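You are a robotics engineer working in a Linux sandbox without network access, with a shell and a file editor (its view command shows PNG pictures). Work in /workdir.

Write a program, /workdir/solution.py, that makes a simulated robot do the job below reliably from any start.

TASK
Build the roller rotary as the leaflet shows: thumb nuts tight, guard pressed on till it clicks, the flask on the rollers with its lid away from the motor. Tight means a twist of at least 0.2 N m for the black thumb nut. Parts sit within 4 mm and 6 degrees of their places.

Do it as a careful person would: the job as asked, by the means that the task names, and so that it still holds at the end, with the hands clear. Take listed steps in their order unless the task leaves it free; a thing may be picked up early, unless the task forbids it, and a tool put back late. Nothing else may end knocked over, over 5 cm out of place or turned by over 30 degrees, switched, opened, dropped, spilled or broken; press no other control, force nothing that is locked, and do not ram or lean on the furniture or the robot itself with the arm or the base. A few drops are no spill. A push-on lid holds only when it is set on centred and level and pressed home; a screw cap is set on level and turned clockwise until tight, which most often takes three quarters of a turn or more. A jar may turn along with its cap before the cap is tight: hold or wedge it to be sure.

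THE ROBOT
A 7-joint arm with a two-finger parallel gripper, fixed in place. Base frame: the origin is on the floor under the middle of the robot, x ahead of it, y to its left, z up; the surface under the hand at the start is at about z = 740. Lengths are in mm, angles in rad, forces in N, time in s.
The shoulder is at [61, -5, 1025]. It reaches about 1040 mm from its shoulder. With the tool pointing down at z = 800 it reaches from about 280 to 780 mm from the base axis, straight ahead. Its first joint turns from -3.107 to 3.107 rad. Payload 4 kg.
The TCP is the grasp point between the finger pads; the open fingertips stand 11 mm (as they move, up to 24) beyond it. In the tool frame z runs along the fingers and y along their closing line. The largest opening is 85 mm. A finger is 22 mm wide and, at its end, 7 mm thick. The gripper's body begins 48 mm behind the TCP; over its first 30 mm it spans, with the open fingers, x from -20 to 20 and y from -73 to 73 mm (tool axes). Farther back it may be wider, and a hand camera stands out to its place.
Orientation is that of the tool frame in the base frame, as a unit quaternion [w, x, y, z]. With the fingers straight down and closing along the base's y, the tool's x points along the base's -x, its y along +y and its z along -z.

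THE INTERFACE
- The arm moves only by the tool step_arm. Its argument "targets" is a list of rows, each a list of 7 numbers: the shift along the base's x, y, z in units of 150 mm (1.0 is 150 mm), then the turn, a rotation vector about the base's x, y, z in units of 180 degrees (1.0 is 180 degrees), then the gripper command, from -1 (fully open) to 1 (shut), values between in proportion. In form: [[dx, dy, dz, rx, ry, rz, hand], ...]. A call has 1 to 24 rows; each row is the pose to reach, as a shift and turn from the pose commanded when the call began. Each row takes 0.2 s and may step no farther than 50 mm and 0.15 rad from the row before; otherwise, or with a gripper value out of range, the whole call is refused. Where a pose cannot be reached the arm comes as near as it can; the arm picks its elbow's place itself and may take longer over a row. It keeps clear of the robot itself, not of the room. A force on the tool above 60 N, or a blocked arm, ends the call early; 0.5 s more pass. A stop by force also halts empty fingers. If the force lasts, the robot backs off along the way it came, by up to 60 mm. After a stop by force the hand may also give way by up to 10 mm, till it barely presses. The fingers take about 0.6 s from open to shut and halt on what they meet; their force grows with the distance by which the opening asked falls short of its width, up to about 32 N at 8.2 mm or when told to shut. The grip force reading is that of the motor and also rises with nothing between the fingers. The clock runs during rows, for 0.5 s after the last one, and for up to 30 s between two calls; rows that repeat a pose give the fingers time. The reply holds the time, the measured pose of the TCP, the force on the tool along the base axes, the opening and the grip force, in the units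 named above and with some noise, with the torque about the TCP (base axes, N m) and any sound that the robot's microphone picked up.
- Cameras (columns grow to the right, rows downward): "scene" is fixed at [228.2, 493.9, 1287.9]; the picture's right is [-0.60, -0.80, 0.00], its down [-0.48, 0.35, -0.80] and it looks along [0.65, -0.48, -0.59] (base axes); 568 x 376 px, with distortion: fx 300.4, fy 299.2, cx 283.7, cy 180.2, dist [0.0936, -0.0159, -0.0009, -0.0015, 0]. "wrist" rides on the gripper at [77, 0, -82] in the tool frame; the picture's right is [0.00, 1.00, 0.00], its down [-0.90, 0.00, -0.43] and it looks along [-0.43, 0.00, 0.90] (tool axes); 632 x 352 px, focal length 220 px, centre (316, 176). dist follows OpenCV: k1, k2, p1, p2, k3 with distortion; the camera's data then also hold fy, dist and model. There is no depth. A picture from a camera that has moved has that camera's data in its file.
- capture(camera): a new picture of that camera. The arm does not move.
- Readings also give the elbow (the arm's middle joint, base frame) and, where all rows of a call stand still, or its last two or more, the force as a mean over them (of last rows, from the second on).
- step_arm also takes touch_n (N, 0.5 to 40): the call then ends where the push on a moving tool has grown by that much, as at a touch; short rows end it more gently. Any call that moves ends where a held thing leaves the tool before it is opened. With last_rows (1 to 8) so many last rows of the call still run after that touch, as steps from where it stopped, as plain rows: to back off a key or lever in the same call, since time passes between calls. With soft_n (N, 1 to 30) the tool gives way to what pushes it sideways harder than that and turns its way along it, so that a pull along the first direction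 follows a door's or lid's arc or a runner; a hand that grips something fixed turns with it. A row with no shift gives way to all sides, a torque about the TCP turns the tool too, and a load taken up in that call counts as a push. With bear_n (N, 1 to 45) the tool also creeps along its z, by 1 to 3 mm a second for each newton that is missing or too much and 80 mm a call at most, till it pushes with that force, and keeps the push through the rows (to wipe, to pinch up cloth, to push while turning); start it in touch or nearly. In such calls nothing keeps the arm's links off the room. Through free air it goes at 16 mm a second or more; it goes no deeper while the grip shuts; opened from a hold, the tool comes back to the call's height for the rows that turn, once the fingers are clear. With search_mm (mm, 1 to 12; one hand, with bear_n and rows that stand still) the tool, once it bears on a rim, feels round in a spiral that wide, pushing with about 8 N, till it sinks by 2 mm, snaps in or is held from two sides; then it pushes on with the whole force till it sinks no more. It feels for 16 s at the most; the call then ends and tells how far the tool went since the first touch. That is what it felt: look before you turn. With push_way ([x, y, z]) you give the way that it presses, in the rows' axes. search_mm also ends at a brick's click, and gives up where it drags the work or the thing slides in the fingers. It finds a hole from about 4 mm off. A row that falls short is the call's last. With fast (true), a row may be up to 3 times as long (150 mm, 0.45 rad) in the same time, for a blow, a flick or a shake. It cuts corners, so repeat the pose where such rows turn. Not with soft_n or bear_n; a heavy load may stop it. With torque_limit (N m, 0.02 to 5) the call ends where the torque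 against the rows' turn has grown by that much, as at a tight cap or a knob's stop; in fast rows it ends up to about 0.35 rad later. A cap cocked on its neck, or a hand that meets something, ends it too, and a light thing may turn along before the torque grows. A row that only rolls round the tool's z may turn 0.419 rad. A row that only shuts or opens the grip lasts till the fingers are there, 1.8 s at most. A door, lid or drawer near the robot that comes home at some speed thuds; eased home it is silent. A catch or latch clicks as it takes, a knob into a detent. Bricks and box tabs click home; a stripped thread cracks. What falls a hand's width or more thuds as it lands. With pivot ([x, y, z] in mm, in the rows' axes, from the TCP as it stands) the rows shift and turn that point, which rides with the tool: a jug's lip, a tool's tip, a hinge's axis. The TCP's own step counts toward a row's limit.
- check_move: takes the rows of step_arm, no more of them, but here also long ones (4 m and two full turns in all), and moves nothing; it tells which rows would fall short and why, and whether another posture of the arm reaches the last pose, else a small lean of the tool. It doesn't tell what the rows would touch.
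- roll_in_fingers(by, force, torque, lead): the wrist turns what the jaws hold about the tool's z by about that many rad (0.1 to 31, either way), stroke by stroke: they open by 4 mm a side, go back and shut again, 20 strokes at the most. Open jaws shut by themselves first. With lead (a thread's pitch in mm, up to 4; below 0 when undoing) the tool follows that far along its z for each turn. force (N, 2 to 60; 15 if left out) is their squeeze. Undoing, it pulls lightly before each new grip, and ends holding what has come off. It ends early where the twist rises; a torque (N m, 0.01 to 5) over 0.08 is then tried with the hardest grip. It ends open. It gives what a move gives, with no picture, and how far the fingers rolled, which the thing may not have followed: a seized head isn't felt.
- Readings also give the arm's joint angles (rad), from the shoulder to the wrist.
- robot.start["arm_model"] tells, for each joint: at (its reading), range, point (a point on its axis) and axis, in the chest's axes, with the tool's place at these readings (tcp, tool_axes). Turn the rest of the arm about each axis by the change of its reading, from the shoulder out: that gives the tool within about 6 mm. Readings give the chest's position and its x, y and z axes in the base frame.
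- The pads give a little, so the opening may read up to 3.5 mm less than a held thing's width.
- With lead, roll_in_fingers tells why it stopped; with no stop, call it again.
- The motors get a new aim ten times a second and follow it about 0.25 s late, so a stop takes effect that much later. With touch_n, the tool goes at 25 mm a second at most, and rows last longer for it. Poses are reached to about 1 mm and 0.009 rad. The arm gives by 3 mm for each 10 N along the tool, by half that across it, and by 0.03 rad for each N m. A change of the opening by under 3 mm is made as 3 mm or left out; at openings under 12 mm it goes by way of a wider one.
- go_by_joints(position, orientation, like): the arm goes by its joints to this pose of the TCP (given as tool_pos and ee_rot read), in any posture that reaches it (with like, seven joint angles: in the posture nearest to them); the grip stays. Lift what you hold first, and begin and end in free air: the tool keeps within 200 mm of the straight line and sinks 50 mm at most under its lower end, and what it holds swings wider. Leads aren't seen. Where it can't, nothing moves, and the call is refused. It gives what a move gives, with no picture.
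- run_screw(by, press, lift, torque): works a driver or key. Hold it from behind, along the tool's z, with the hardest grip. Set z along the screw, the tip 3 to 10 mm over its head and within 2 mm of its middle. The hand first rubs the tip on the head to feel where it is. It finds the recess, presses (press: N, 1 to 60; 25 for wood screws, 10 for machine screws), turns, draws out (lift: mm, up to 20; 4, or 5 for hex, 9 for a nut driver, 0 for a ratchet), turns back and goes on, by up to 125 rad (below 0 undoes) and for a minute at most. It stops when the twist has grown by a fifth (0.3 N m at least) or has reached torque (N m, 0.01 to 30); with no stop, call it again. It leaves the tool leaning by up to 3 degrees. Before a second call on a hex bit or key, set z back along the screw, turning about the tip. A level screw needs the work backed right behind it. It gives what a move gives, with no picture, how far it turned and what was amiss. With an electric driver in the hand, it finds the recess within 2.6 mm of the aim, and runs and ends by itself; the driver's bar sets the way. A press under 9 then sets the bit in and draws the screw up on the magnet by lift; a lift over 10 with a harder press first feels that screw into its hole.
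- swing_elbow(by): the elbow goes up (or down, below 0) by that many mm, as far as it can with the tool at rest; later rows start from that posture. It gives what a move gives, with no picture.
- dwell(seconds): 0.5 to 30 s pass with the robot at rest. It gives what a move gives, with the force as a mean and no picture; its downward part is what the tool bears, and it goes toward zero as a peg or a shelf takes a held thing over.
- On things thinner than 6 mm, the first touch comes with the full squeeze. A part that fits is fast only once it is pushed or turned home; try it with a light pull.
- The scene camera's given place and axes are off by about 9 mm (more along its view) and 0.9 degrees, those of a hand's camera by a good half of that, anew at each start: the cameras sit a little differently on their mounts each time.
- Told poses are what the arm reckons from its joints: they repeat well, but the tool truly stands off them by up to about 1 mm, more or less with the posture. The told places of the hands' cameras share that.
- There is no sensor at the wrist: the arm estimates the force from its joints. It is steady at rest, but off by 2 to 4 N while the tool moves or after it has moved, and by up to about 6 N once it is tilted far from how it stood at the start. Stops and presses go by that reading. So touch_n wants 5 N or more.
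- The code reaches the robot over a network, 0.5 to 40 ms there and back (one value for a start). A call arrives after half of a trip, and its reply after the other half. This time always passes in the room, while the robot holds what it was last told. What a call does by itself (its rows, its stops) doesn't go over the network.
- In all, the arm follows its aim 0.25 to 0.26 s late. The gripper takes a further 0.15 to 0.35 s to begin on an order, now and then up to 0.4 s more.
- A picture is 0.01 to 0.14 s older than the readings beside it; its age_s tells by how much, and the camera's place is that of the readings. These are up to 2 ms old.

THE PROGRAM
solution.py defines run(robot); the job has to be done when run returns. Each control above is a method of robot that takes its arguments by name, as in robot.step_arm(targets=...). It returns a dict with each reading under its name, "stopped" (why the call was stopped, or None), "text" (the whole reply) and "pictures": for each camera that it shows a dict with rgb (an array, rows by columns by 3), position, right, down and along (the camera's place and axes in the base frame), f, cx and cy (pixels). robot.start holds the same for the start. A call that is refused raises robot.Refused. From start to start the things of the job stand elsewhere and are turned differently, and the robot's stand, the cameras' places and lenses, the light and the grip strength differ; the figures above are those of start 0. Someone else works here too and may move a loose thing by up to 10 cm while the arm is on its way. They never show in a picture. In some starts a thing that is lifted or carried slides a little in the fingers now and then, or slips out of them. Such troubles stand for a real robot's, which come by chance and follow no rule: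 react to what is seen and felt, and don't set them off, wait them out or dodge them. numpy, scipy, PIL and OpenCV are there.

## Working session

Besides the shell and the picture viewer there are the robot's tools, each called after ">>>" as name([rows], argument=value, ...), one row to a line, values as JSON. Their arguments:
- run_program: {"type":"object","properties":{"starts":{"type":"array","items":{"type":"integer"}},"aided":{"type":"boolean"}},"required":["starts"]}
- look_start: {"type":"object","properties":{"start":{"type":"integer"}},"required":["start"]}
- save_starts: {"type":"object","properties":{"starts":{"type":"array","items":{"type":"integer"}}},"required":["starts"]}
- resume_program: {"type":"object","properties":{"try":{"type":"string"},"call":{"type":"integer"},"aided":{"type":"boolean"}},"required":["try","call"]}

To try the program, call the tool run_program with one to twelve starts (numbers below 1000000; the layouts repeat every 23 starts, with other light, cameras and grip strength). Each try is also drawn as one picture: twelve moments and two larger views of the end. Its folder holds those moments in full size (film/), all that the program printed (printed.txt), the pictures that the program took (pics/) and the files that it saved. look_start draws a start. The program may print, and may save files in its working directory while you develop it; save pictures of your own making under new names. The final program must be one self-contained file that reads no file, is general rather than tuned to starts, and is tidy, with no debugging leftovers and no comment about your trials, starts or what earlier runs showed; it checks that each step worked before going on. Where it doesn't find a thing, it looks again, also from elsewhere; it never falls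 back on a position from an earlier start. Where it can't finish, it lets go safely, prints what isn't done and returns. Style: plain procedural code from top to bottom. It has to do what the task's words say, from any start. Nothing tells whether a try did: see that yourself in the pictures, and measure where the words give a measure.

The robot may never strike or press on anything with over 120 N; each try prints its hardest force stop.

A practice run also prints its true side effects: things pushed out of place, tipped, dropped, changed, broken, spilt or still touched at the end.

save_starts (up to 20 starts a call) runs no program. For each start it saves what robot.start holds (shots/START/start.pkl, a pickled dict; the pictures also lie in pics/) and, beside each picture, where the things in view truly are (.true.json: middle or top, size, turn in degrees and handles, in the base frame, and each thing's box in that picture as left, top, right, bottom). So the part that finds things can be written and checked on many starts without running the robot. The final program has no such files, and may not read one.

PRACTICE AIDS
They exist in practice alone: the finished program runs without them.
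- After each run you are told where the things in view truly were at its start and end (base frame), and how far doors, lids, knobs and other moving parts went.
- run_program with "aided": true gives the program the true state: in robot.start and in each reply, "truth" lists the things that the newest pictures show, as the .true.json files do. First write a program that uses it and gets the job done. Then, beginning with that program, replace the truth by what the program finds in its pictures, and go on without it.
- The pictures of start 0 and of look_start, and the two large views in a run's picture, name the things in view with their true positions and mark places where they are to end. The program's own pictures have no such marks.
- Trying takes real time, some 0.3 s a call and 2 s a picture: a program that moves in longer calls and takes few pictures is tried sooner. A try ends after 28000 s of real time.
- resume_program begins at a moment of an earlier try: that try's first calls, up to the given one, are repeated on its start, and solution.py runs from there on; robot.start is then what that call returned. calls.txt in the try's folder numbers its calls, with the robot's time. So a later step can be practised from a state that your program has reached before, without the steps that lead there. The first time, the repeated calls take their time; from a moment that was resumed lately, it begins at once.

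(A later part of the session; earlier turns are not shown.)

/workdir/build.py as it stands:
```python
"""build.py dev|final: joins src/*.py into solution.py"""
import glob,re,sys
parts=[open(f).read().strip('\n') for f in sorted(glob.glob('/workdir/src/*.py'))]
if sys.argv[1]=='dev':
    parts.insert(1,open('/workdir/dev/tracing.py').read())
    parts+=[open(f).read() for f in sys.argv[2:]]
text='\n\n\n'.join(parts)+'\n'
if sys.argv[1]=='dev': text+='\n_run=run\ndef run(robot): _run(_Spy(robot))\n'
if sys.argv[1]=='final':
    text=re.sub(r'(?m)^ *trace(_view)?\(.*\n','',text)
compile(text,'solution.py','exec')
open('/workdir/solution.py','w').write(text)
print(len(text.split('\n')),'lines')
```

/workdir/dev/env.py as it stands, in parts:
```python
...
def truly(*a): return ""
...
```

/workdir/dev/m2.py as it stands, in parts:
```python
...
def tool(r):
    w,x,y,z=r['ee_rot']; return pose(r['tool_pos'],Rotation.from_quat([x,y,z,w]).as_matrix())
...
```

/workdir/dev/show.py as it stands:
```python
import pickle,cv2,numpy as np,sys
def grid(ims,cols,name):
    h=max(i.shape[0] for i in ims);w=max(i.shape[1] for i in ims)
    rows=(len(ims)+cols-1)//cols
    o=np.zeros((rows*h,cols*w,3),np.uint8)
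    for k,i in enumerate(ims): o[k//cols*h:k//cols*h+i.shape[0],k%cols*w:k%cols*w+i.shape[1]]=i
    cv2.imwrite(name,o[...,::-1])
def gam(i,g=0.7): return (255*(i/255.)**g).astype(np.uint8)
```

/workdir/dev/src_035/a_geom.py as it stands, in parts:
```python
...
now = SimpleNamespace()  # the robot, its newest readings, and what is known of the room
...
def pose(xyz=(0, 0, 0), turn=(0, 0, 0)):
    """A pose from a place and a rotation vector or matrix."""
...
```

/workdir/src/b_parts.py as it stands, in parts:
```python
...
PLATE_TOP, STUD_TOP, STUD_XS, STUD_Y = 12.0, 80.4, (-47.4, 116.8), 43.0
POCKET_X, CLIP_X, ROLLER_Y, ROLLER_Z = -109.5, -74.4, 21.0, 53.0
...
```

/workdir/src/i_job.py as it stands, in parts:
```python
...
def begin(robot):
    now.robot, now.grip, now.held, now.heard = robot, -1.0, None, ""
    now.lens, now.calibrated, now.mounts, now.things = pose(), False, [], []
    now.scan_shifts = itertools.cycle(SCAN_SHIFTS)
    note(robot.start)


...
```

>>> run_program(starts=[243,246])

```text
start 243: the program ran to its end; ended at 1452 s after 412 calls; force stops 0; side effects: none; picture: runs/040_start243/film.png
truly, at the start (base frame, mm): rotary base middle [606.0, 127.0, 780.0], turned -105.0 degrees; drive motor middle [721.0, -250.0, 761.0], turned 82.0 degrees; bearing block middle [538.0, -299.0, 765.0], turned 23.0 degrees; keeper bar middle [598.0, -227.0, 745.0], turned -1.0 degrees; bearing block middle [669.0, -113.0, 765.0], turned -47.0 degrees; keeper bar middle [355.0, -188.0, 745.0], turned 157.0 degrees; blue roller middle [559.0, 420.0, 765.0], turned -90.0 degrees; blue roller middle [348.0, 199.0, 755.0], turned 90.0 degrees; steel flask middle [821.0, 449.0, 767.0], turned -102.0 degrees; black thumb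 nut middle [627.0, 526.0, 750.0], turned 134.0 degrees; black thumb nut middle [467.0, -180.0, 750.0], turned 104.0 degrees; black thumb nut middle [486.0, -107.0, 750.0], turned -78.0 degrees; black thumb nut middle [407.0, 159.0, 750.0], turned 87.0 degrees; wheel guard middle [367.0, -81.0, 751.0], turned 46.0 degrees
truly, at the end (base frame, mm): rotary base middle [607.0, 127.0, 780.0], turned -105.0 degrees; drive motor middle [633.0, 220.0, 773.0], turned -106.0 degrees; bearing block middle [576.0, 14.0, 777.0], turned -16.0 degrees; keeper bar middle [619.0, 173.0, 807.0], turned -15.0 degrees; bearing block middle [620.0, 172.0, 777.0], turned -15.0 degrees; keeper bar middle [576.0, 14.0, 807.0], turned 164.0 degrees; blue roller middle [621.0, 97.0, 793.0], turned -105.0 degrees; blue roller middle [580.0, 108.0, 793.0], turned -105.0 degrees; steel flask middle [598.0, 94.0, 826.0], turned -105.0 degrees; black thumb nut middle [534.0, 25.0, 822.0], turned 64.0 degrees; black thumb nut middle [617.0, 3.0, 822.0], turned 110.0 degrees; black thumb nut middle [578.0, 184.0, 822.0], turned -77.0 degrees; black thumb nut middle [660.0, 161.0, 822.0], turned 37.0 degrees; wheel guard middle [626.0, 198.0, 785.0], turned -105.0 degrees; rotary leaflet middle [844.0, 139.0, 873.0], turned -88.0 degrees; roller rest middle [628.0, 418.0, 749.0], turned -90.0 degrees
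truly, parts that move: brown gift box lid flap turns from 90 (shut) to 0 (open) degrees: 0 at the start, 0 to 0 on the way, 0 at the end; brown gift box right lid wing turns from 90 (shut) to 0 (open) degrees: 0 at the start, 0 to 0 on the way, 0 at the end; brown gift box left lid wing turns from 90 (shut) to 0 (open) degrees: 0 at the start, 0 to 0 on the way, 0 at the end; brown gift box lid turns from 90 (shut) to 0 (open) degrees: 0 at the start, 0 to 0 on the way, 0 at the end
Trouble with the motor in its pocket: the motor is not where it was.
Trouble with a bearing block on its studs: the arm was stopped on its way (stopped in row 9: the held thing left the tool; the commanded pose is now the measured one).
Trouble with the guard clicked on: the guard is not where it was.
The rotary is built.

start 246: the program ran to its end; ended at 1400 s after 310 calls; force stops 0; side effects: none; picture: runs/040_start246/film.png
truly, at the start (base frame, mm): rotary base middle [608.0, 110.0, 780.0], turned -90.0 degrees; drive motor middle [718.0, -20.0, 761.0], turned -120.0 degrees; bearing block middle [544.0, -309.0, 765.0], turned 60.0 degrees; keeper bar middle [683.0, -168.0, 745.0], turned 146.0 degrees; bearing block middle [428.0, 9.0, 765.0], turned 61.0 degrees; keeper bar middle [401.0, -103.0, 745.0], turned 140.0 degrees; blue roller middle [545.0, 425.0, 765.0], turned -100.0 degrees; blue roller middle [606.0, 414.0, 765.0], turned -100.0 degrees; steel flask middle [448.0, 333.0, 767.0], turned 70.0 degrees; black thumb nut middle [717.0, 146.0, 750.0], turned -39.0 degrees; black thumb nut middle [550.0, -174.0, 750.0], turned 150.0 degrees; black thumb nut middle [502.0, 129.0, 750.0], turned 138.0 degrees; black thumb nut middle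 [504.0, -44.0, 750.0], turned 13.0 degrees; wheel guard middle [366.0, -227.0, 751.0], turned -173.0 degrees
truly, at the end (base frame, mm): rotary base middle [608.0, 110.0, 780.0], turned -90.0 degrees; drive motor middle [608.0, 207.0, 773.0], turned -90.0 degrees; bearing block middle [607.0, -6.0, 777.0], turned 180.0 degrees; keeper bar middle [607.0, 157.0, 807.0], turned 179.0 degrees; bearing block middle [608.0, 157.0, 777.0], turned 0.0 degrees; keeper bar middle [607.0, -7.0, 807.0], turned 180.0 degrees; blue roller middle [629.0, 85.0, 793.0], turned -90.0 degrees; blue roller middle [587.0, 85.0, 793.0], turned -90.0 degrees; steel flask middle [608.0, 75.0, 826.0], turned -90.0 degrees; black thumb nut middle [565.0, -7.0, 822.0], turned -77.0 degrees; black thumb nut middle [651.0, -7.0, 822.0], turned 138.0 degrees; black thumb nut middle [651.0, 157.0, 822.0], turned 145.0 degrees; black thumb nut middle [565.0, 157.0, 822.0], turned 6.0 degrees; wheel guard middle [608.0, 184.0, 785.0], turned -90.0 degrees; rotary leaflet middle [871.0, 100.0, 873.0], turned -89.0 degrees; roller rest middle [612.0, 412.0, 749.0], turned -100.0 degrees
truly, parts that move: brown gift box left lid wing turns from 90 (shut) to 0 (open) degrees: 0 at the start, 0 to 0 on the way, 0 at the end; brown gift box lid flap turns from 90 (shut) to 0 (open) degrees: 0 at the start, 0 to 0 on the way, 0 at the end
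The rotary is built.
```

```bash
cd /workdir && python build.py final && grep 'press ' runs/040_start243/log.txt | cut -c1-150; cd dev && python - <<'E'
import cv2,numpy as np
from show import gam
ims=[gam(cv2.imread(f'/workdir/runs/039_start243/pics/{n}_wrist.png'),.7) for n in (366,371,398,433,571,594)]
cv2.imwrite('/tmp/q.png',np.vstack([np.hstack(ims[k:k+2]) for k in (0,2,4)]))
E
sed -n 425,569p /workdir/runs/039_start243/calls.txt | awk '{printf "%s:%s ", $1, substr($4,1,3)} END{print ""}'
```

```text
1716 lines
[1406|1821] press 0.91 F[0, 0, 4] w0.0 j[0.1, 0.9, -0.4, 1.2, 0.4, 1.1, -0.8]  
[1407|1823] press 0.81 F[0, 0, 7] w0.0 j[0.1, 0.9, -0.4, 1.2, 0.4, 1.1, -0.8]  
[1408|1825] press 0.81 F[-1, 0, 9] w0.0 j[0.1, 0.9, -0.4, 1.2, 0.4, 1.1, -0.8]  
[1408|1827] press 0.61 F[-1, -1, 12] w0.0 j[0.1, 0.9, -0.4, 1.2, 0.4, 1.1, -0.8]  
[1409|1829] press 0.41 F[-2, 0, 13] w0.0 j[0.1, 0.9, -0.4, 1.2, 0.4, 1.1, -0.8]  
[1410|1831] press 0.31 F[-2, 0, 15] w0.0 j[0.1, 0.9, -0.4, 1.2, 0.4, 1.1, -0.8]  
[1411|1833] press -0.49 F[-4, -2, 17] w0.0 j[0.1, 0.9, -0.4, 1.2, 0.4, 1.1, -0.8]  {'heard': 'snap'}
425:ste 426:ste 427:cap 428:ste 429:ste 430:cap 431:ste 432:ste 433:ste 434:ste 435:ste 436:ste 437:ste 438:ste 439:ste 440:ste 441:ste 442:ste 443:ste 444:ste 445:ste 446:ste 447:ste 448:ste 449:ste 450:ste 451:ste 452:ste 453:ste 454:ste 455:ste 456:ste 457:ste 458:cap 459:ste 460:ste 461:ste 462:cap 463:ste 464:ste 465:cap 466:ste 467:ste 468:ste 469:ste 470:ste 471:ste 472:ste 473:ste 474:ste 475:ste 476:ste 477:ste 478:ste 479:ste 480:ste 481:ste 482:ste 483:ste 484:ste 485:ste 486:ste 487:ste 488:ste 489:ste 490:ste 491:cap 492:ste 493:ste 494:ste 495:cap 496:ste 497:ste 498:cap 499:ste 500:ste 501:ste 502:ste 503:ste 504:ste 505:ste 506:ste 507:ste 508:ste 509:ste 510:ste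 511:ste 512:ste 513:ste 514:ste 515:ste 516:ste 517:ste 518:ste 519:ste 520:ste 521:ste 522:ste 523:ste 524:ste 525:cap 526:ste 527:ste 528:ste 529:cap 530:ste 531:ste 532:cap 533:ste 534:ste 535:ste 536:ste 537:ste 538:ste 539:ste 540:ste 541:ste 542:ste 543:ste 544:ste 545:ste 546:ste 547:cap 548:ste 549:ste 550:ste 551:cap 552:ste 553:ste 554:cap 555:ste 556:ste 557:ste 558:cap 559:ste 560:ste 561:ste 562:ste 563:cap 564:ste 565:ste 566:cap 567:ste 568:ste 569:cap 
```

View /tmp/q.png

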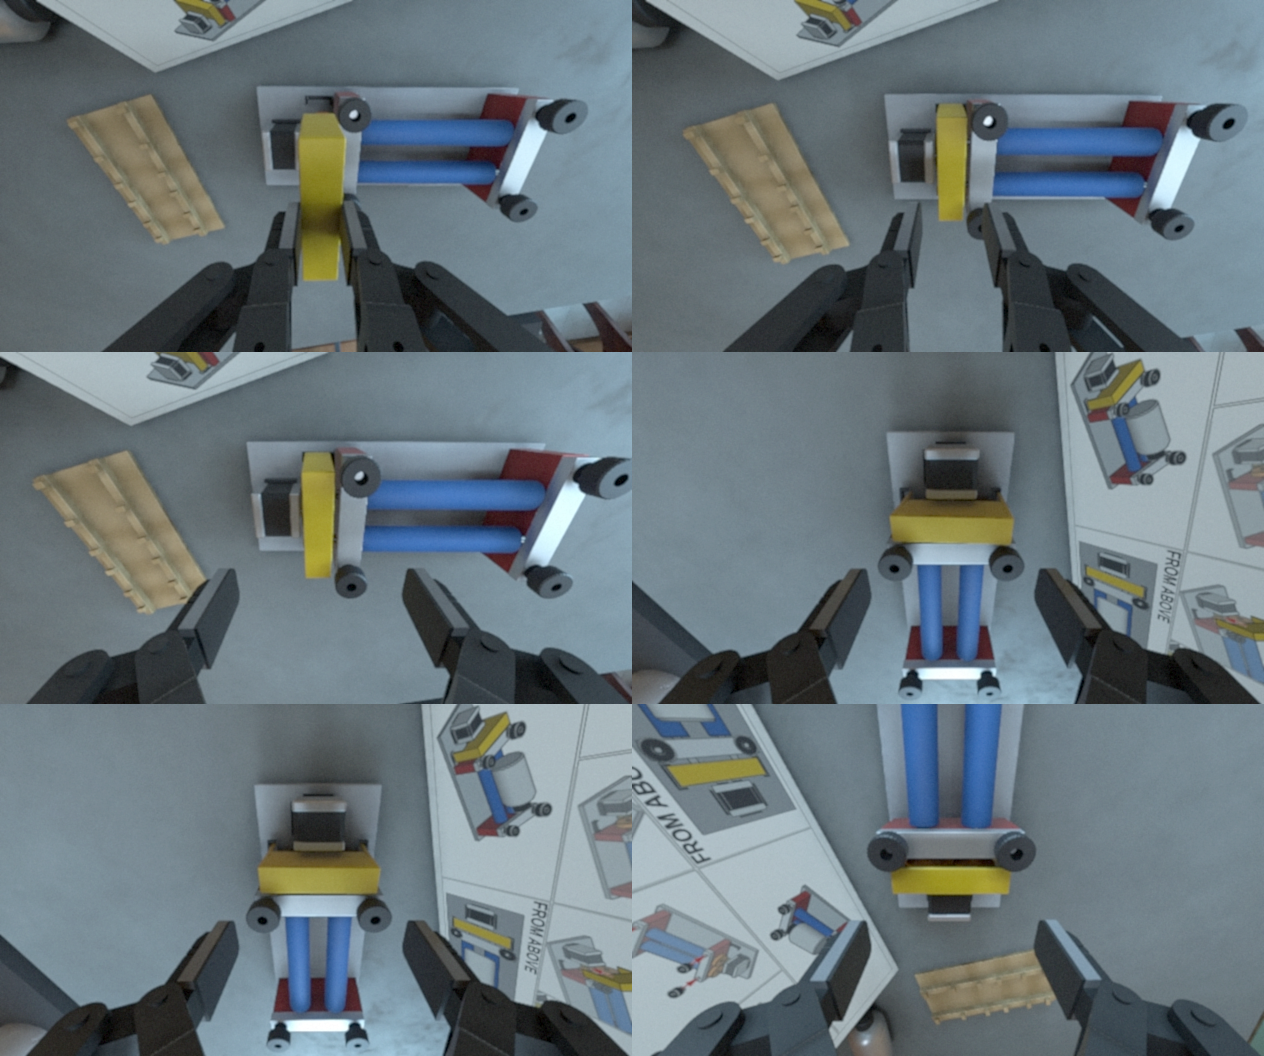

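```bash
cd /workdir && cat src/b_parts.py | sed -n 1,129p
```

```text
# ---------------------------------------------------------------- the parts

TABLE = 740.0
PLATE_TOP, STUD_TOP, STUD_XS, STUD_Y = 12.0, 80.4, (-47.4, 116.8), 43.0
POCKET_X, CLIP_X, ROLLER_Y, ROLLER_Z = -109.5, -74.4, 21.0, 53.0
BOTH = (-1, 1)


def base_shape():
    solids = [box((-140, 140), (-59, 59), (0, 11.4), "pale")]
    for s in BOTH:
        solids += [box((POCKET_X - 16, POCKET_X + 16), (s * 22, s * 25.3), (11.4, 20.8), "dark"),
                   box((POCKET_X + s * 20.7, POCKET_X + s * 23.7), (-14, 14), (11.4, 20.8), "dark"),
                   box((CLIP_X - 11, CLIP_X + 11), (s * 47.2, s * 50.4), (11.4, 19), "dark")]
        solids += [box((CLIP_X + t * 12.1, CLIP_X + t * 14.3), (s * 41.6, s * 50.4), (11.4, 19.3), "dark") for t in BOTH]
        for x in STUD_XS:
            solids += [rod(2, (11.4, 77.4), 3.8, "steel", (x, s * STUD_Y), 12),
                       rod(2, (77.4, STUD_TOP), (3.8, 3), "steel", (x, s * STUD_Y), 12)]
    return shape(solids, pitch=4.0)


def block_shape():
    solids = [box((-54, 54), (-10, 10), (0, 36.6), "red"),
              prism(1, [(-16.4, 36.6), (16.4, 36.6), (16.4, 47), (13.5, 50), (-13.5, 50), (-16.4, 47)], -10, 10, "red")]
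    solids += [prism(1, [(s * 25.6, 36.6), (s * 54, 36.6), (s * 54, 50), (s * 28.5, 50), (s * 25.6, 47)], -10, 10, "red")
               for s in BOTH]
    return shape(solids, [(2, z, (s * STUD_Y, 0), 4.4, side) for s in BOTH for z, side in ((0, -1), (50, 1))])


def motor_shape():
    core = [(-20.8, -17), (-17, -20.8), (17, -20.8), (20.8, -17), (20.8, 17), (17, 20.8), (-17, 20.8), (-20.8, 17)]
    return shape([box((s * 12.5, s * 19.5), (-20.7, 20.7), (-20.7, 20.7), "grey") for s in BOTH] +
                 [prism(0, core, -12.5, 12.5, "dark"), rod(0, (19.5, 31.6), 2.3, "steel", sides=8),
                  rod(0, (31.6, 43.7), 10.2, "brass")])


@functools.cache
def hand_shape(opening):
    """The gripper, its camera and the wrist, in the tool's axes."""
    half, tip = opening / 2, fingertip(opening)
    solids = []
    for s in BOTH:
        links = [(half - 1, tip - 37), (half + 32, tip - 37), (76, -65), (76, -95), (5, -95), (min(half - 2, 12), -55)]
        solids += [box((-11, 11), (s * half, s * (half + 7.5)), (tip - 38, tip), "dark"),
                   box((-11, 11), (s * (half + 7.5), s * (half + 12)), (tip - 38, tip - 9), "dark"),
                   prism(0, [(s * y, z) for y, z in links], -20, 20, "dark")]
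    solids += [box((-20, 20), (-40, 40), (-90, -48), "dark"), rod(2, (-360, -86), 45, "dark", sides=8),
               box((35, 103), (-15, 15), (-120, -73), "dark"), box((-63, -30), (-19, 19), (-118, -68), "dark"),
               box((30, 88), (-46, 46), (-170, -132), "dark")]
    return hull(solids)


def fingertip(opening):
    """How far the fingertips stand beyond the TCP."""
    return float(np.sqrt(57.15 ** 2 - (opening / 2 - 5.4) ** 2) - 32.7)


SHAPES = {
    "base": base_shape(),
    "motor": motor_shape(),
    "block": block_shape(),
    "roller": shape([rod(0, (-100.6, -90.6), 18, "orange"), rod(0, (-90.6, 103.5), 4, "steel", sides=12),
                     rod(0, (-59.6, 79.4), 12, "blue")]),
    "bar": shape([box((-53.8, 53.8), (-9.9, 9.9), (-5, 5), "grey")],
                 [(2, 5 * side, (s * STUD_Y, 0), 4.4, side) for s in BOTH for side in BOTH]),
    "nut": shape([rod(2, (0, 8.8), 8, "dark"), rod(2, (8.8, 20.3), 13, "dark")],
                 [(2, 20.5, (0, 0), 3.9, 1), (2, 0, (0, 0), 3.9, -1)]),
    "guard": shape([box((-11, 11), (-45.8, 45.8), (63, 66), "yellow"), box((-11, -8.3), (-42, 42), (28, 63), "yellow")] +
                   [box((-11, 11), (s * 42, s * 45.8), (0.5, 63), "yellow") for s in BOTH]),
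    "flask": shape([rod(0, (-54, -51), (24, 27), "steel"), rod(0, (-51, 27), 27, "steel"),
                    rod(0, (27, 35), (27, 22), "steel"), rod(0, (35, 39), (22, 14), "steel"),
                    rod(0, (39, 54), 14, "dark")]),
    "rest": shape([box((-55, 55), (-95, 95), (0, 5), "wood"), box((-41, -31), (-95, 95), (5, 14), "wood"),
                   box((19, 29), (-95, 95), (5, 14), "wood")], pitch=4.0),
    "leaflet": shape([prism(0, [(-96, 0), (96, 0), (58, 265), (56, 265)], -210, 210, "steel")], pitch=8.0),
}
SHAPES["rest"].cloud = shape([box((-55, 55), (-95, 95), (0, 5), "wood"), box((-41, 41), (-95, 95), (5, 18), "wood")]).cloud

# The ways that each kind can lie: which of its axes is up, and how high its origin is then. It is laid out in the first.
LYING = {
    "motor": [(Z, 21), (X, 19.5)],
    "block": [(Z, 0), (Y, 10), (-Z, 50), (X, 54)],
    "roller": [(Z, 18)],
    "bar": [(Z, 5), (Y, 10)],
    "nut": [(Z, 0), (-Z, 20.5), (X, 13), (unit(8.8 * X + 5 * Z), 7)],
    "guard": [(X, 11), (Z, 0), (-X, 11), (-Z, 66), (Y, 46)],
    "flask": [(Z, 30), (X, 54)],
    "rest": [(Z, 0)],
}


def lying_pose(up, height):
    turn = X * np.pi if up[2] < 0 else unit(np.cross(up, Z)) * np.arccos(up[2])
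    return pose((0, 0, height), turn)


def turns_about(axis, count):
    return [pose(turn=axis * 2 * np.pi * k / count) for k in range(count)]


# The turns that leave each kind looking and working the same.
ALIKE = {
    "motor": turns_about(X, 4),
    "block": turns_about(Z, 2),
    "roller": turns_about(X, 72),
    "bar": turns_about(Z, 2) + turns_about(X, 2)[1:] + turns_about(Y, 2)[1:],
    "nut": turns_about(Z, 24),
    "guard": [pose()],
    "flask": turns_about(X, 72),
}
AXES = {"roller": X, "flask": X, "nut": Z}  # of the round kinds

# The turn that leaves a kind looking much the same, though it is then the wrong way round.
FLIPS = {"block": pose(50 * Z, X * np.pi), "nut": pose(20.5 * Z, X * np.pi),
         **dict.fromkeys(("motor", "guard", "flask"), pose(turn=Z * np.pi))}

# Pinches: the point between the pads, the closing line, the width there, how far the fingertips may pass the point,
# and, where given, how far the point lies off the middle of the pads.
PINCHES = {
    "motor": [((0, 0, 0), Y, 41.5, (6, 1))],
    "block": [((0, 0, 40), Y, 20, (5, 1)), ((0, 0, 25), Z, 50, (5, 1)), ((35, 0, 25), Z, 50, (3,)),
              ((35, 0, 30), Y, 20, (5,)), ((0, 0, 14), Y, 20, (3,))],
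    "roller": [((5, 0, 0), Y, 24, (5, 3))],
    "bar": [((0, 0, 0), Y, 20, (2, 0.5, -1)), ((28, 0, 0), Y, 20, (0.5,)), ((0, 5, 0), Z, 10, (3, 1))],
    "nut": [((0, 0, 14.5), Y, 26, (5, 2))] + [((0, 0, 13), Y, 26, (1,), s * 5) for s in BOTH],
    "guard": [((0, 0, 63), X, 22, (2.5,))] + [((0, s * 44, z), Y, 4, (3, -1)) for s in BOTH for z in (24, 32, 50, 14)],
    "flask": [((-8, 0, 0), Y, 54, (9, 5)), ((17, 0, 0), Y, 54, (6, 3, 1)), ((-36, 0, 0), Y, 54, (6, 3, 1)),
              ((23, 0, 0), Y, 54, (4, 2))],
}
```

```bash
cd /workdir && cat src/g_look.py; ls dev
```

```text
# ---------------------------------------------------------------- looking

COUNTS = dict(motor=1, block=2, roller=2, bar=2, nut=4, guard=1, flask=1, rest=1)
LEAST_EDGES = 50  # points of the base's outline that it takes to measure it
SCAN_SHIFTS = [(0, 0), (-30, 60), (120, -60), (60, 100), (-50, -70), (140, 30), (30, -110)]


def look():
    reply = now.robot.capture(camera="wrist")
    now.heard += reply.get("heard") or ""
    view = make_view(reply["pictures"]["wrist"], opening())
    trace_view(view)
    return view


def look_from(tool):
    travel(drawn_in(tool))
    return look()


def views_round(place):
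    """Pictures of a place from two sides."""
    tools = [upright((np.clip(place[0], 420, 620), place[1], 990), spin * DEG) @ pose(20 * X) for spin in (90, 270)]
    return [look_from(tool) for tool in sorted(tools, key=lambda t: abs(posture(t)[6] - now.reply["joint angles"][6]))]


def missing():
    counts = {kind: count - sum(t.kind == kind for t in now.things) for kind, count in COUNTS.items()}
    return {kind: count for kind, count in counts.items() if count}


def find_missing(views, window, **ways):
    """Find the parts that aren't known: first those with clear edges, then the others in what is left of the pictures."""
    for vague in (False, True):
        find({kind: count for kind, count in missing().items() if (kind in VAGUE) == vague}, views, window, **ways)


def scan_table():
    """Pictures of the whole table, from other places each time: a row going left, and one back with the hand spun round."""
    ahead, left = next(now.scan_shifts)
    rows = ((90, [(500, -480), (570, -260), (590, -40), (590, 180), (550, 400)]),
            (270, [(470, 530), (520, 320), (500, 100), (500, -120), (500, -340)]))
    return [[look_from(upright((x + ahead, y + left, 1000), spin * DEG)) for x, y in row] for spin, row in rows]


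def survey():
    """Find the base, calibrate the camera on it, and find everything else."""
    by_joints(upright((480, -150, 1030), 90 * DEG))
    for _ in range(3):
        there, back = scan_table()
        at = find_base(there, back)
        if at is not None:
            break
    else:
        raise Trouble("the base was not found")
    now.base = SimpleNamespace(kind="base", at=at, done=True)
    now.things.append(now.base)
    find_leaflets(there + back)
    find_missing(there + back, WHOLE_TABLE)
    close = [look_from(upright((*at[:2, 3], 915), spin * DEG) @ pose(-25 * X)) for spin in (270, 180, 90)]
    now.base.at, now.lens, _ = calibrate(there + back + close, at, (4, 3, 2, 2))
    trace("survey", now.lens[:3, 3], [(t.kind, t.at[:3, 3].round().tolist()) for t in now.things], missing())
    search_table(COUNTS)


def move_base(at):
    """Take the base, and all that sits on it, to stand at this pose."""
    level, back = pose((*at[:2, 3], TABLE), Z * heading(at)), inverse(now.base.at)
    for thing in now.things:
        if thing.done:
            thing.at = level if thing is now.base else level @ back @ thing.at


def follow_base(views, shift, turn):
    """Bring the pose of the base, which may have slid and turned so far, up to date. Tells whether it was seen."""
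    before = now.base.at

    def settle(guess):
        move_base(guess)
        return refine("base", guess, views, [1.5, 1.5, 0.7, 0.001, 0.001, 0.006], (4, 3, 2, 2), now.base)

    at, likeness = settle(before)
    if likeness < 0.6:
        other = settle(grope("base", before, views, level_grid(shift, shift, 2), np.arange(-turn, turn + 1) * DEG))
        at, likeness = other if other[1] > likeness + 0.08 else (at, likeness)
    trace("base", (at - before)[:3, 3], turn_between(before, at)[2] / DEG, likeness)
    move_base(at if likeness > 0.3 else before)
    return likeness > 0.3


def check_base(view):
    """Measure the base in a close picture that shows enough of it, so that it shares the errors of all else seen there."""
    edges = outline(view, SHAPES["base"], inverse(camera(view)) @ now.base.at, around(view, now.base))[0]
    if len(edges) > LEAST_EDGES and not follow_base([view], 24, 6):
        send([drawn_in(shifted(now.aim, Z * height)) for height in (20, 50)])
        found = follow_base(views_round(now.base.at[:3, 3]), 110, 30)
        raise Trouble("the base has moved" if found else "the base is not to be seen")


def take_stock(views, window):
    """Bring the loose things in a window up to date: follow those that are still about there, and find the others anew."""
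    for thing in [t for t in now.things if not t.done and t.kind in COUNTS]:
        near = best_views(views, SHAPES[thing.kind], thing.at, 3, thing)
        if near and window[0] < thing.at[0, 3] < window[1] and window[2] < thing.at[1, 3] < window[3]:
            thing.at, likeness = refine(thing.kind, thing.at, near, play(thing.kind, 3), (5, 3, 2, 2), thing)
            if likeness < LEAST_LIKENESS[thing.kind] or overlaps(thing.kind, thing.at, now.base):
                forget(thing)
    find_missing(views, window, any_way=True)
    trace("stock", [(t.kind, t.at[:3, 3].round().tolist()) for t in now.things if not t.done and t.kind != "leaflet"], missing())


def follow_leaflets(views):
    """Find the leaflets anew, as they may have been nudged. One that doesn't show is taken to stand where it stood."""
    before = [t for t in now.things if t.kind == "leaflet"]
    now.things = [t for t in now.things if t.kind != "leaflet"]
    find_leaflets(views)
    now.things += [old for old in before if not any(t.kind == "leaflet" and distance(t.at, old.at) < 200 for t in now.things)]


def forget(thing):
    now.things = [t for t in now.things if t is not thing]


def window_round(place):
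    return max(place[0] - 220, WHOLE_TABLE[0]), place[0] + 220, place[1] - 220, place[1] + 220


def search_table(kinds):
    """Look over the whole table again while things of these kinds are missing."""
    for _ in range(2):
        if any(kind in kinds for kind in missing()):
            set_opening(85)
            views = sum(scan_table(), [])
            follow_leaflets(views)
            take_stock(views, WHOLE_TABLE)
            fallen = {kind: 1 for kind in missing() if kind in kinds and kind != "rest"}
            find(fallen, views, WHOLE_TABLE, any_way=True, askew=True)


def loose_part(kind):
    """A loose part of a kind: one that has fallen on the rotary, where it is in the way, or else the nearest."""
    search_table([kind])
    parts = [t for t in now.things if t.kind == kind and not t.done]
    if not parts:
        raise Trouble(f"no loose {kind} was found")
    return min(parts, key=lambda t: (not touches(SHAPES[kind], t.at, rotary(), 5), distance(t.at, now.tool)))
a.png
askew.py
b.png
base.py
cal.pkl
cal0.pkl
chk.py
data.py
drops.py
drops_nut.py
drops_seat.py
env.py
final_030.py
final_038.py
fl2.py
flip.py
h1.py
held.py
kin.py
lay.py
leaf.pkl
lint.py
m0.png
m1.png
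m1.py
m2.py
m3.py
meas.py
mont.py
nutcases.pkl
nutcases.py
nutdump.out
nutdump.pkl
nutdump.py
nuteval.py
nutrows.pkl
o1
o1.png
o2
p1.py
p2.py
q.py
q2.py
rect.py
rep.py
resume.py
shots0.pkl
shots1.pkl
show.py
slips.py
src_035
sv.py
t1.py
t2.py
t3.py
t4.py
t5.py
t6.py
t7.py
tab.py
tracing.py
x.py
```

```bash
cd /workdir && cat dev/resume.py; cat > dev/exp_g1.py <<'E'
def run(robot):
    begin(robot)
    r=robot.capture(camera="wrist")
    for x in r['truth']:
        if x['name'] in('rotary base','wheel guard','drive motor','blue roller'): print({k:v for k,v in x.items() if k not in('box',)})
    print(truly('guard',pose((CLIP_X,0,PLATE_TOP))), now.tool[:3,3])
E
python build.py dev dev/exp_g1.py
```

```text
import glob
def restore(robot,run,n):
    begin(robot)
    f=lambda n: pickle.load(open(glob.glob(f'/workdir/runs/{run}*/v{n:03d}.pkl')[0],'rb'))
    now.mounts=[inverse(f(k)['tool'])@f(k)['told'] for k in range(1,12)]; now.mount=now.mounts[0]
    d=f(n); now.lens=d['lens']; now.calibrated=True
    now.things=[SimpleNamespace(kind=k,at=at,done=dn) for k,at,dn,h in d['things']]; now.hold=d['hold']
    for t,x in zip(now.things,d['things']):
        if x[3]: now.held=t; now.width=now.reply['gripper_width']
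    now.base=[t for t in now.things if t.kind=='base'][0]; now.grip=1. if now.held else 1-now.reply['gripper_width']/42.5 if now.reply['gripper_width']<85 else -1.
1787 lines
```

>>> resume_program(try="039_start243", call=327, aided=true)

```text
start 243: the program ran to its end; ended at 1304 s after 1 calls; force stops 0; side effects: none; picture: runs/041_start243/film.png
truly, at the start (base frame, mm): rotary base middle [606.0, 127.0, 780.0], turned -105.0 degrees; drive motor middle [721.0, -250.0, 761.0], turned 82.0 degrees; bearing block middle [538.0, -299.0, 765.0], turned 23.0 degrees; keeper bar middle [598.0, -227.0, 745.0], turned -1.0 degrees; bearing block middle [669.0, -113.0, 765.0], turned -47.0 degrees; keeper bar middle [355.0, -188.0, 745.0], turned 157.0 degrees; blue roller middle [559.0, 420.0, 765.0], turned -90.0 degrees; blue roller middle [348.0, 199.0, 755.0], turned 90.0 degrees; steel flask middle [821.0, 449.0, 767.0], turned -102.0 degrees; black thumb nut middle [627.0, 526.0, 750.0], turned 134.0 degrees; black thumb nut middle [467.0, -180.0, 750.0], turned 104.0 degrees; black thumb nut middle [486.0, -107.0, 750.0], turned -78.0 degrees; black thumb nut middle [407.0, 159.0, 750.0], turned 87.0 degrees; wheel guard middle [367.0, -81.0, 751.0], turned 46.0 degrees
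truly, at the end (base frame, mm): rotary base middle [607.0, 127.0, 780.0], turned -105.0 degrees; drive motor middle [633.0, 221.0, 773.0], turned -105.0 degrees; bearing block middle [576.0, 14.0, 777.0], turned -15.0 degrees; keeper bar middle [619.0, 172.0, 807.0], turned 165.0 degrees; bearing block middle [619.0, 172.0, 777.0], turned -15.0 degrees; keeper bar middle [576.0, 14.0, 807.0], turned 165.0 degrees; blue roller middle [620.0, 97.0, 793.0], turned -105.0 degrees; blue roller middle [580.0, 109.0, 793.0], turned -105.0 degrees; steel flask middle [821.0, 449.0, 767.0], turned -102.0 degrees; black thumb nut middle [534.0, 25.0, 822.0], turned 62.0 degrees; black thumb nut middle [617.0, 3.0, 822.0], turned 105.0 degrees; black thumb nut middle [578.0, 183.0, 822.0], turned -78.0 degrees; black thumb nut middle [661.0, 161.0, 822.0], turned 45.0 degrees; wheel guard middle [628.0, 197.0, 789.0], turned -105.0 degrees; rotary leaflet middle [844.0, 139.0, 873.0], turned -88.0 degrees; roller rest middle [628.0, 418.0, 749.0], turned -90.0 degrees
truly, parts that move: brown gift box lid flap turns from 90 (shut) to 0 (open) degrees: 0 at the start, 0 to 0 on the way, 0 at the end; brown gift box right lid wing turns from 90 (shut) to 0 (open) degrees: 0 at the start, 0 to 0 on the way, 0 at the end
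{'name': 'rotary base', 'centre': [607.0, 127.0, 780.0], 'size': [280.0, 118.0, 80.0], 'yaw': -105.0, 'tilt': 0, 'foot_top_z': [740.0, 820.0]}
{'name': 'drive motor', 'centre': [633.0, 221.0, 773.0], 'size': [64.0, 42.0, 42.0], 'yaw': -105.0, 'tilt': 0, 'foot_top_z': [752.0, 794.0]}
{'name': 'blue roller', 'centre': [620.0, 97.0, 793.0], 'size': [207.0, 36.0, 36.0], 'yaw': -105.0, 'tilt': 11, 'foot_top_z': [772.0, 814.0]}
{'name': 'blue roller', 'centre': [580.0, 109.0, 793.0], 'size': [207.0, 36.0, 36.0], 'yaw': -105.0, 'tilt': 146, 'foot_top_z': [768.0, 818.0]}
{'name': 'wheel guard', 'centre': [628.0, 197.0, 789.0], 'size': [22.0, 92.0, 66.0], 'yaw': -105.0, 'tilt': 5, 'foot_top_z': [752.0, 825.0]}
('TRUE', [1.3, 2.2, 3.8]) [623.6 198.3 903. ]
```

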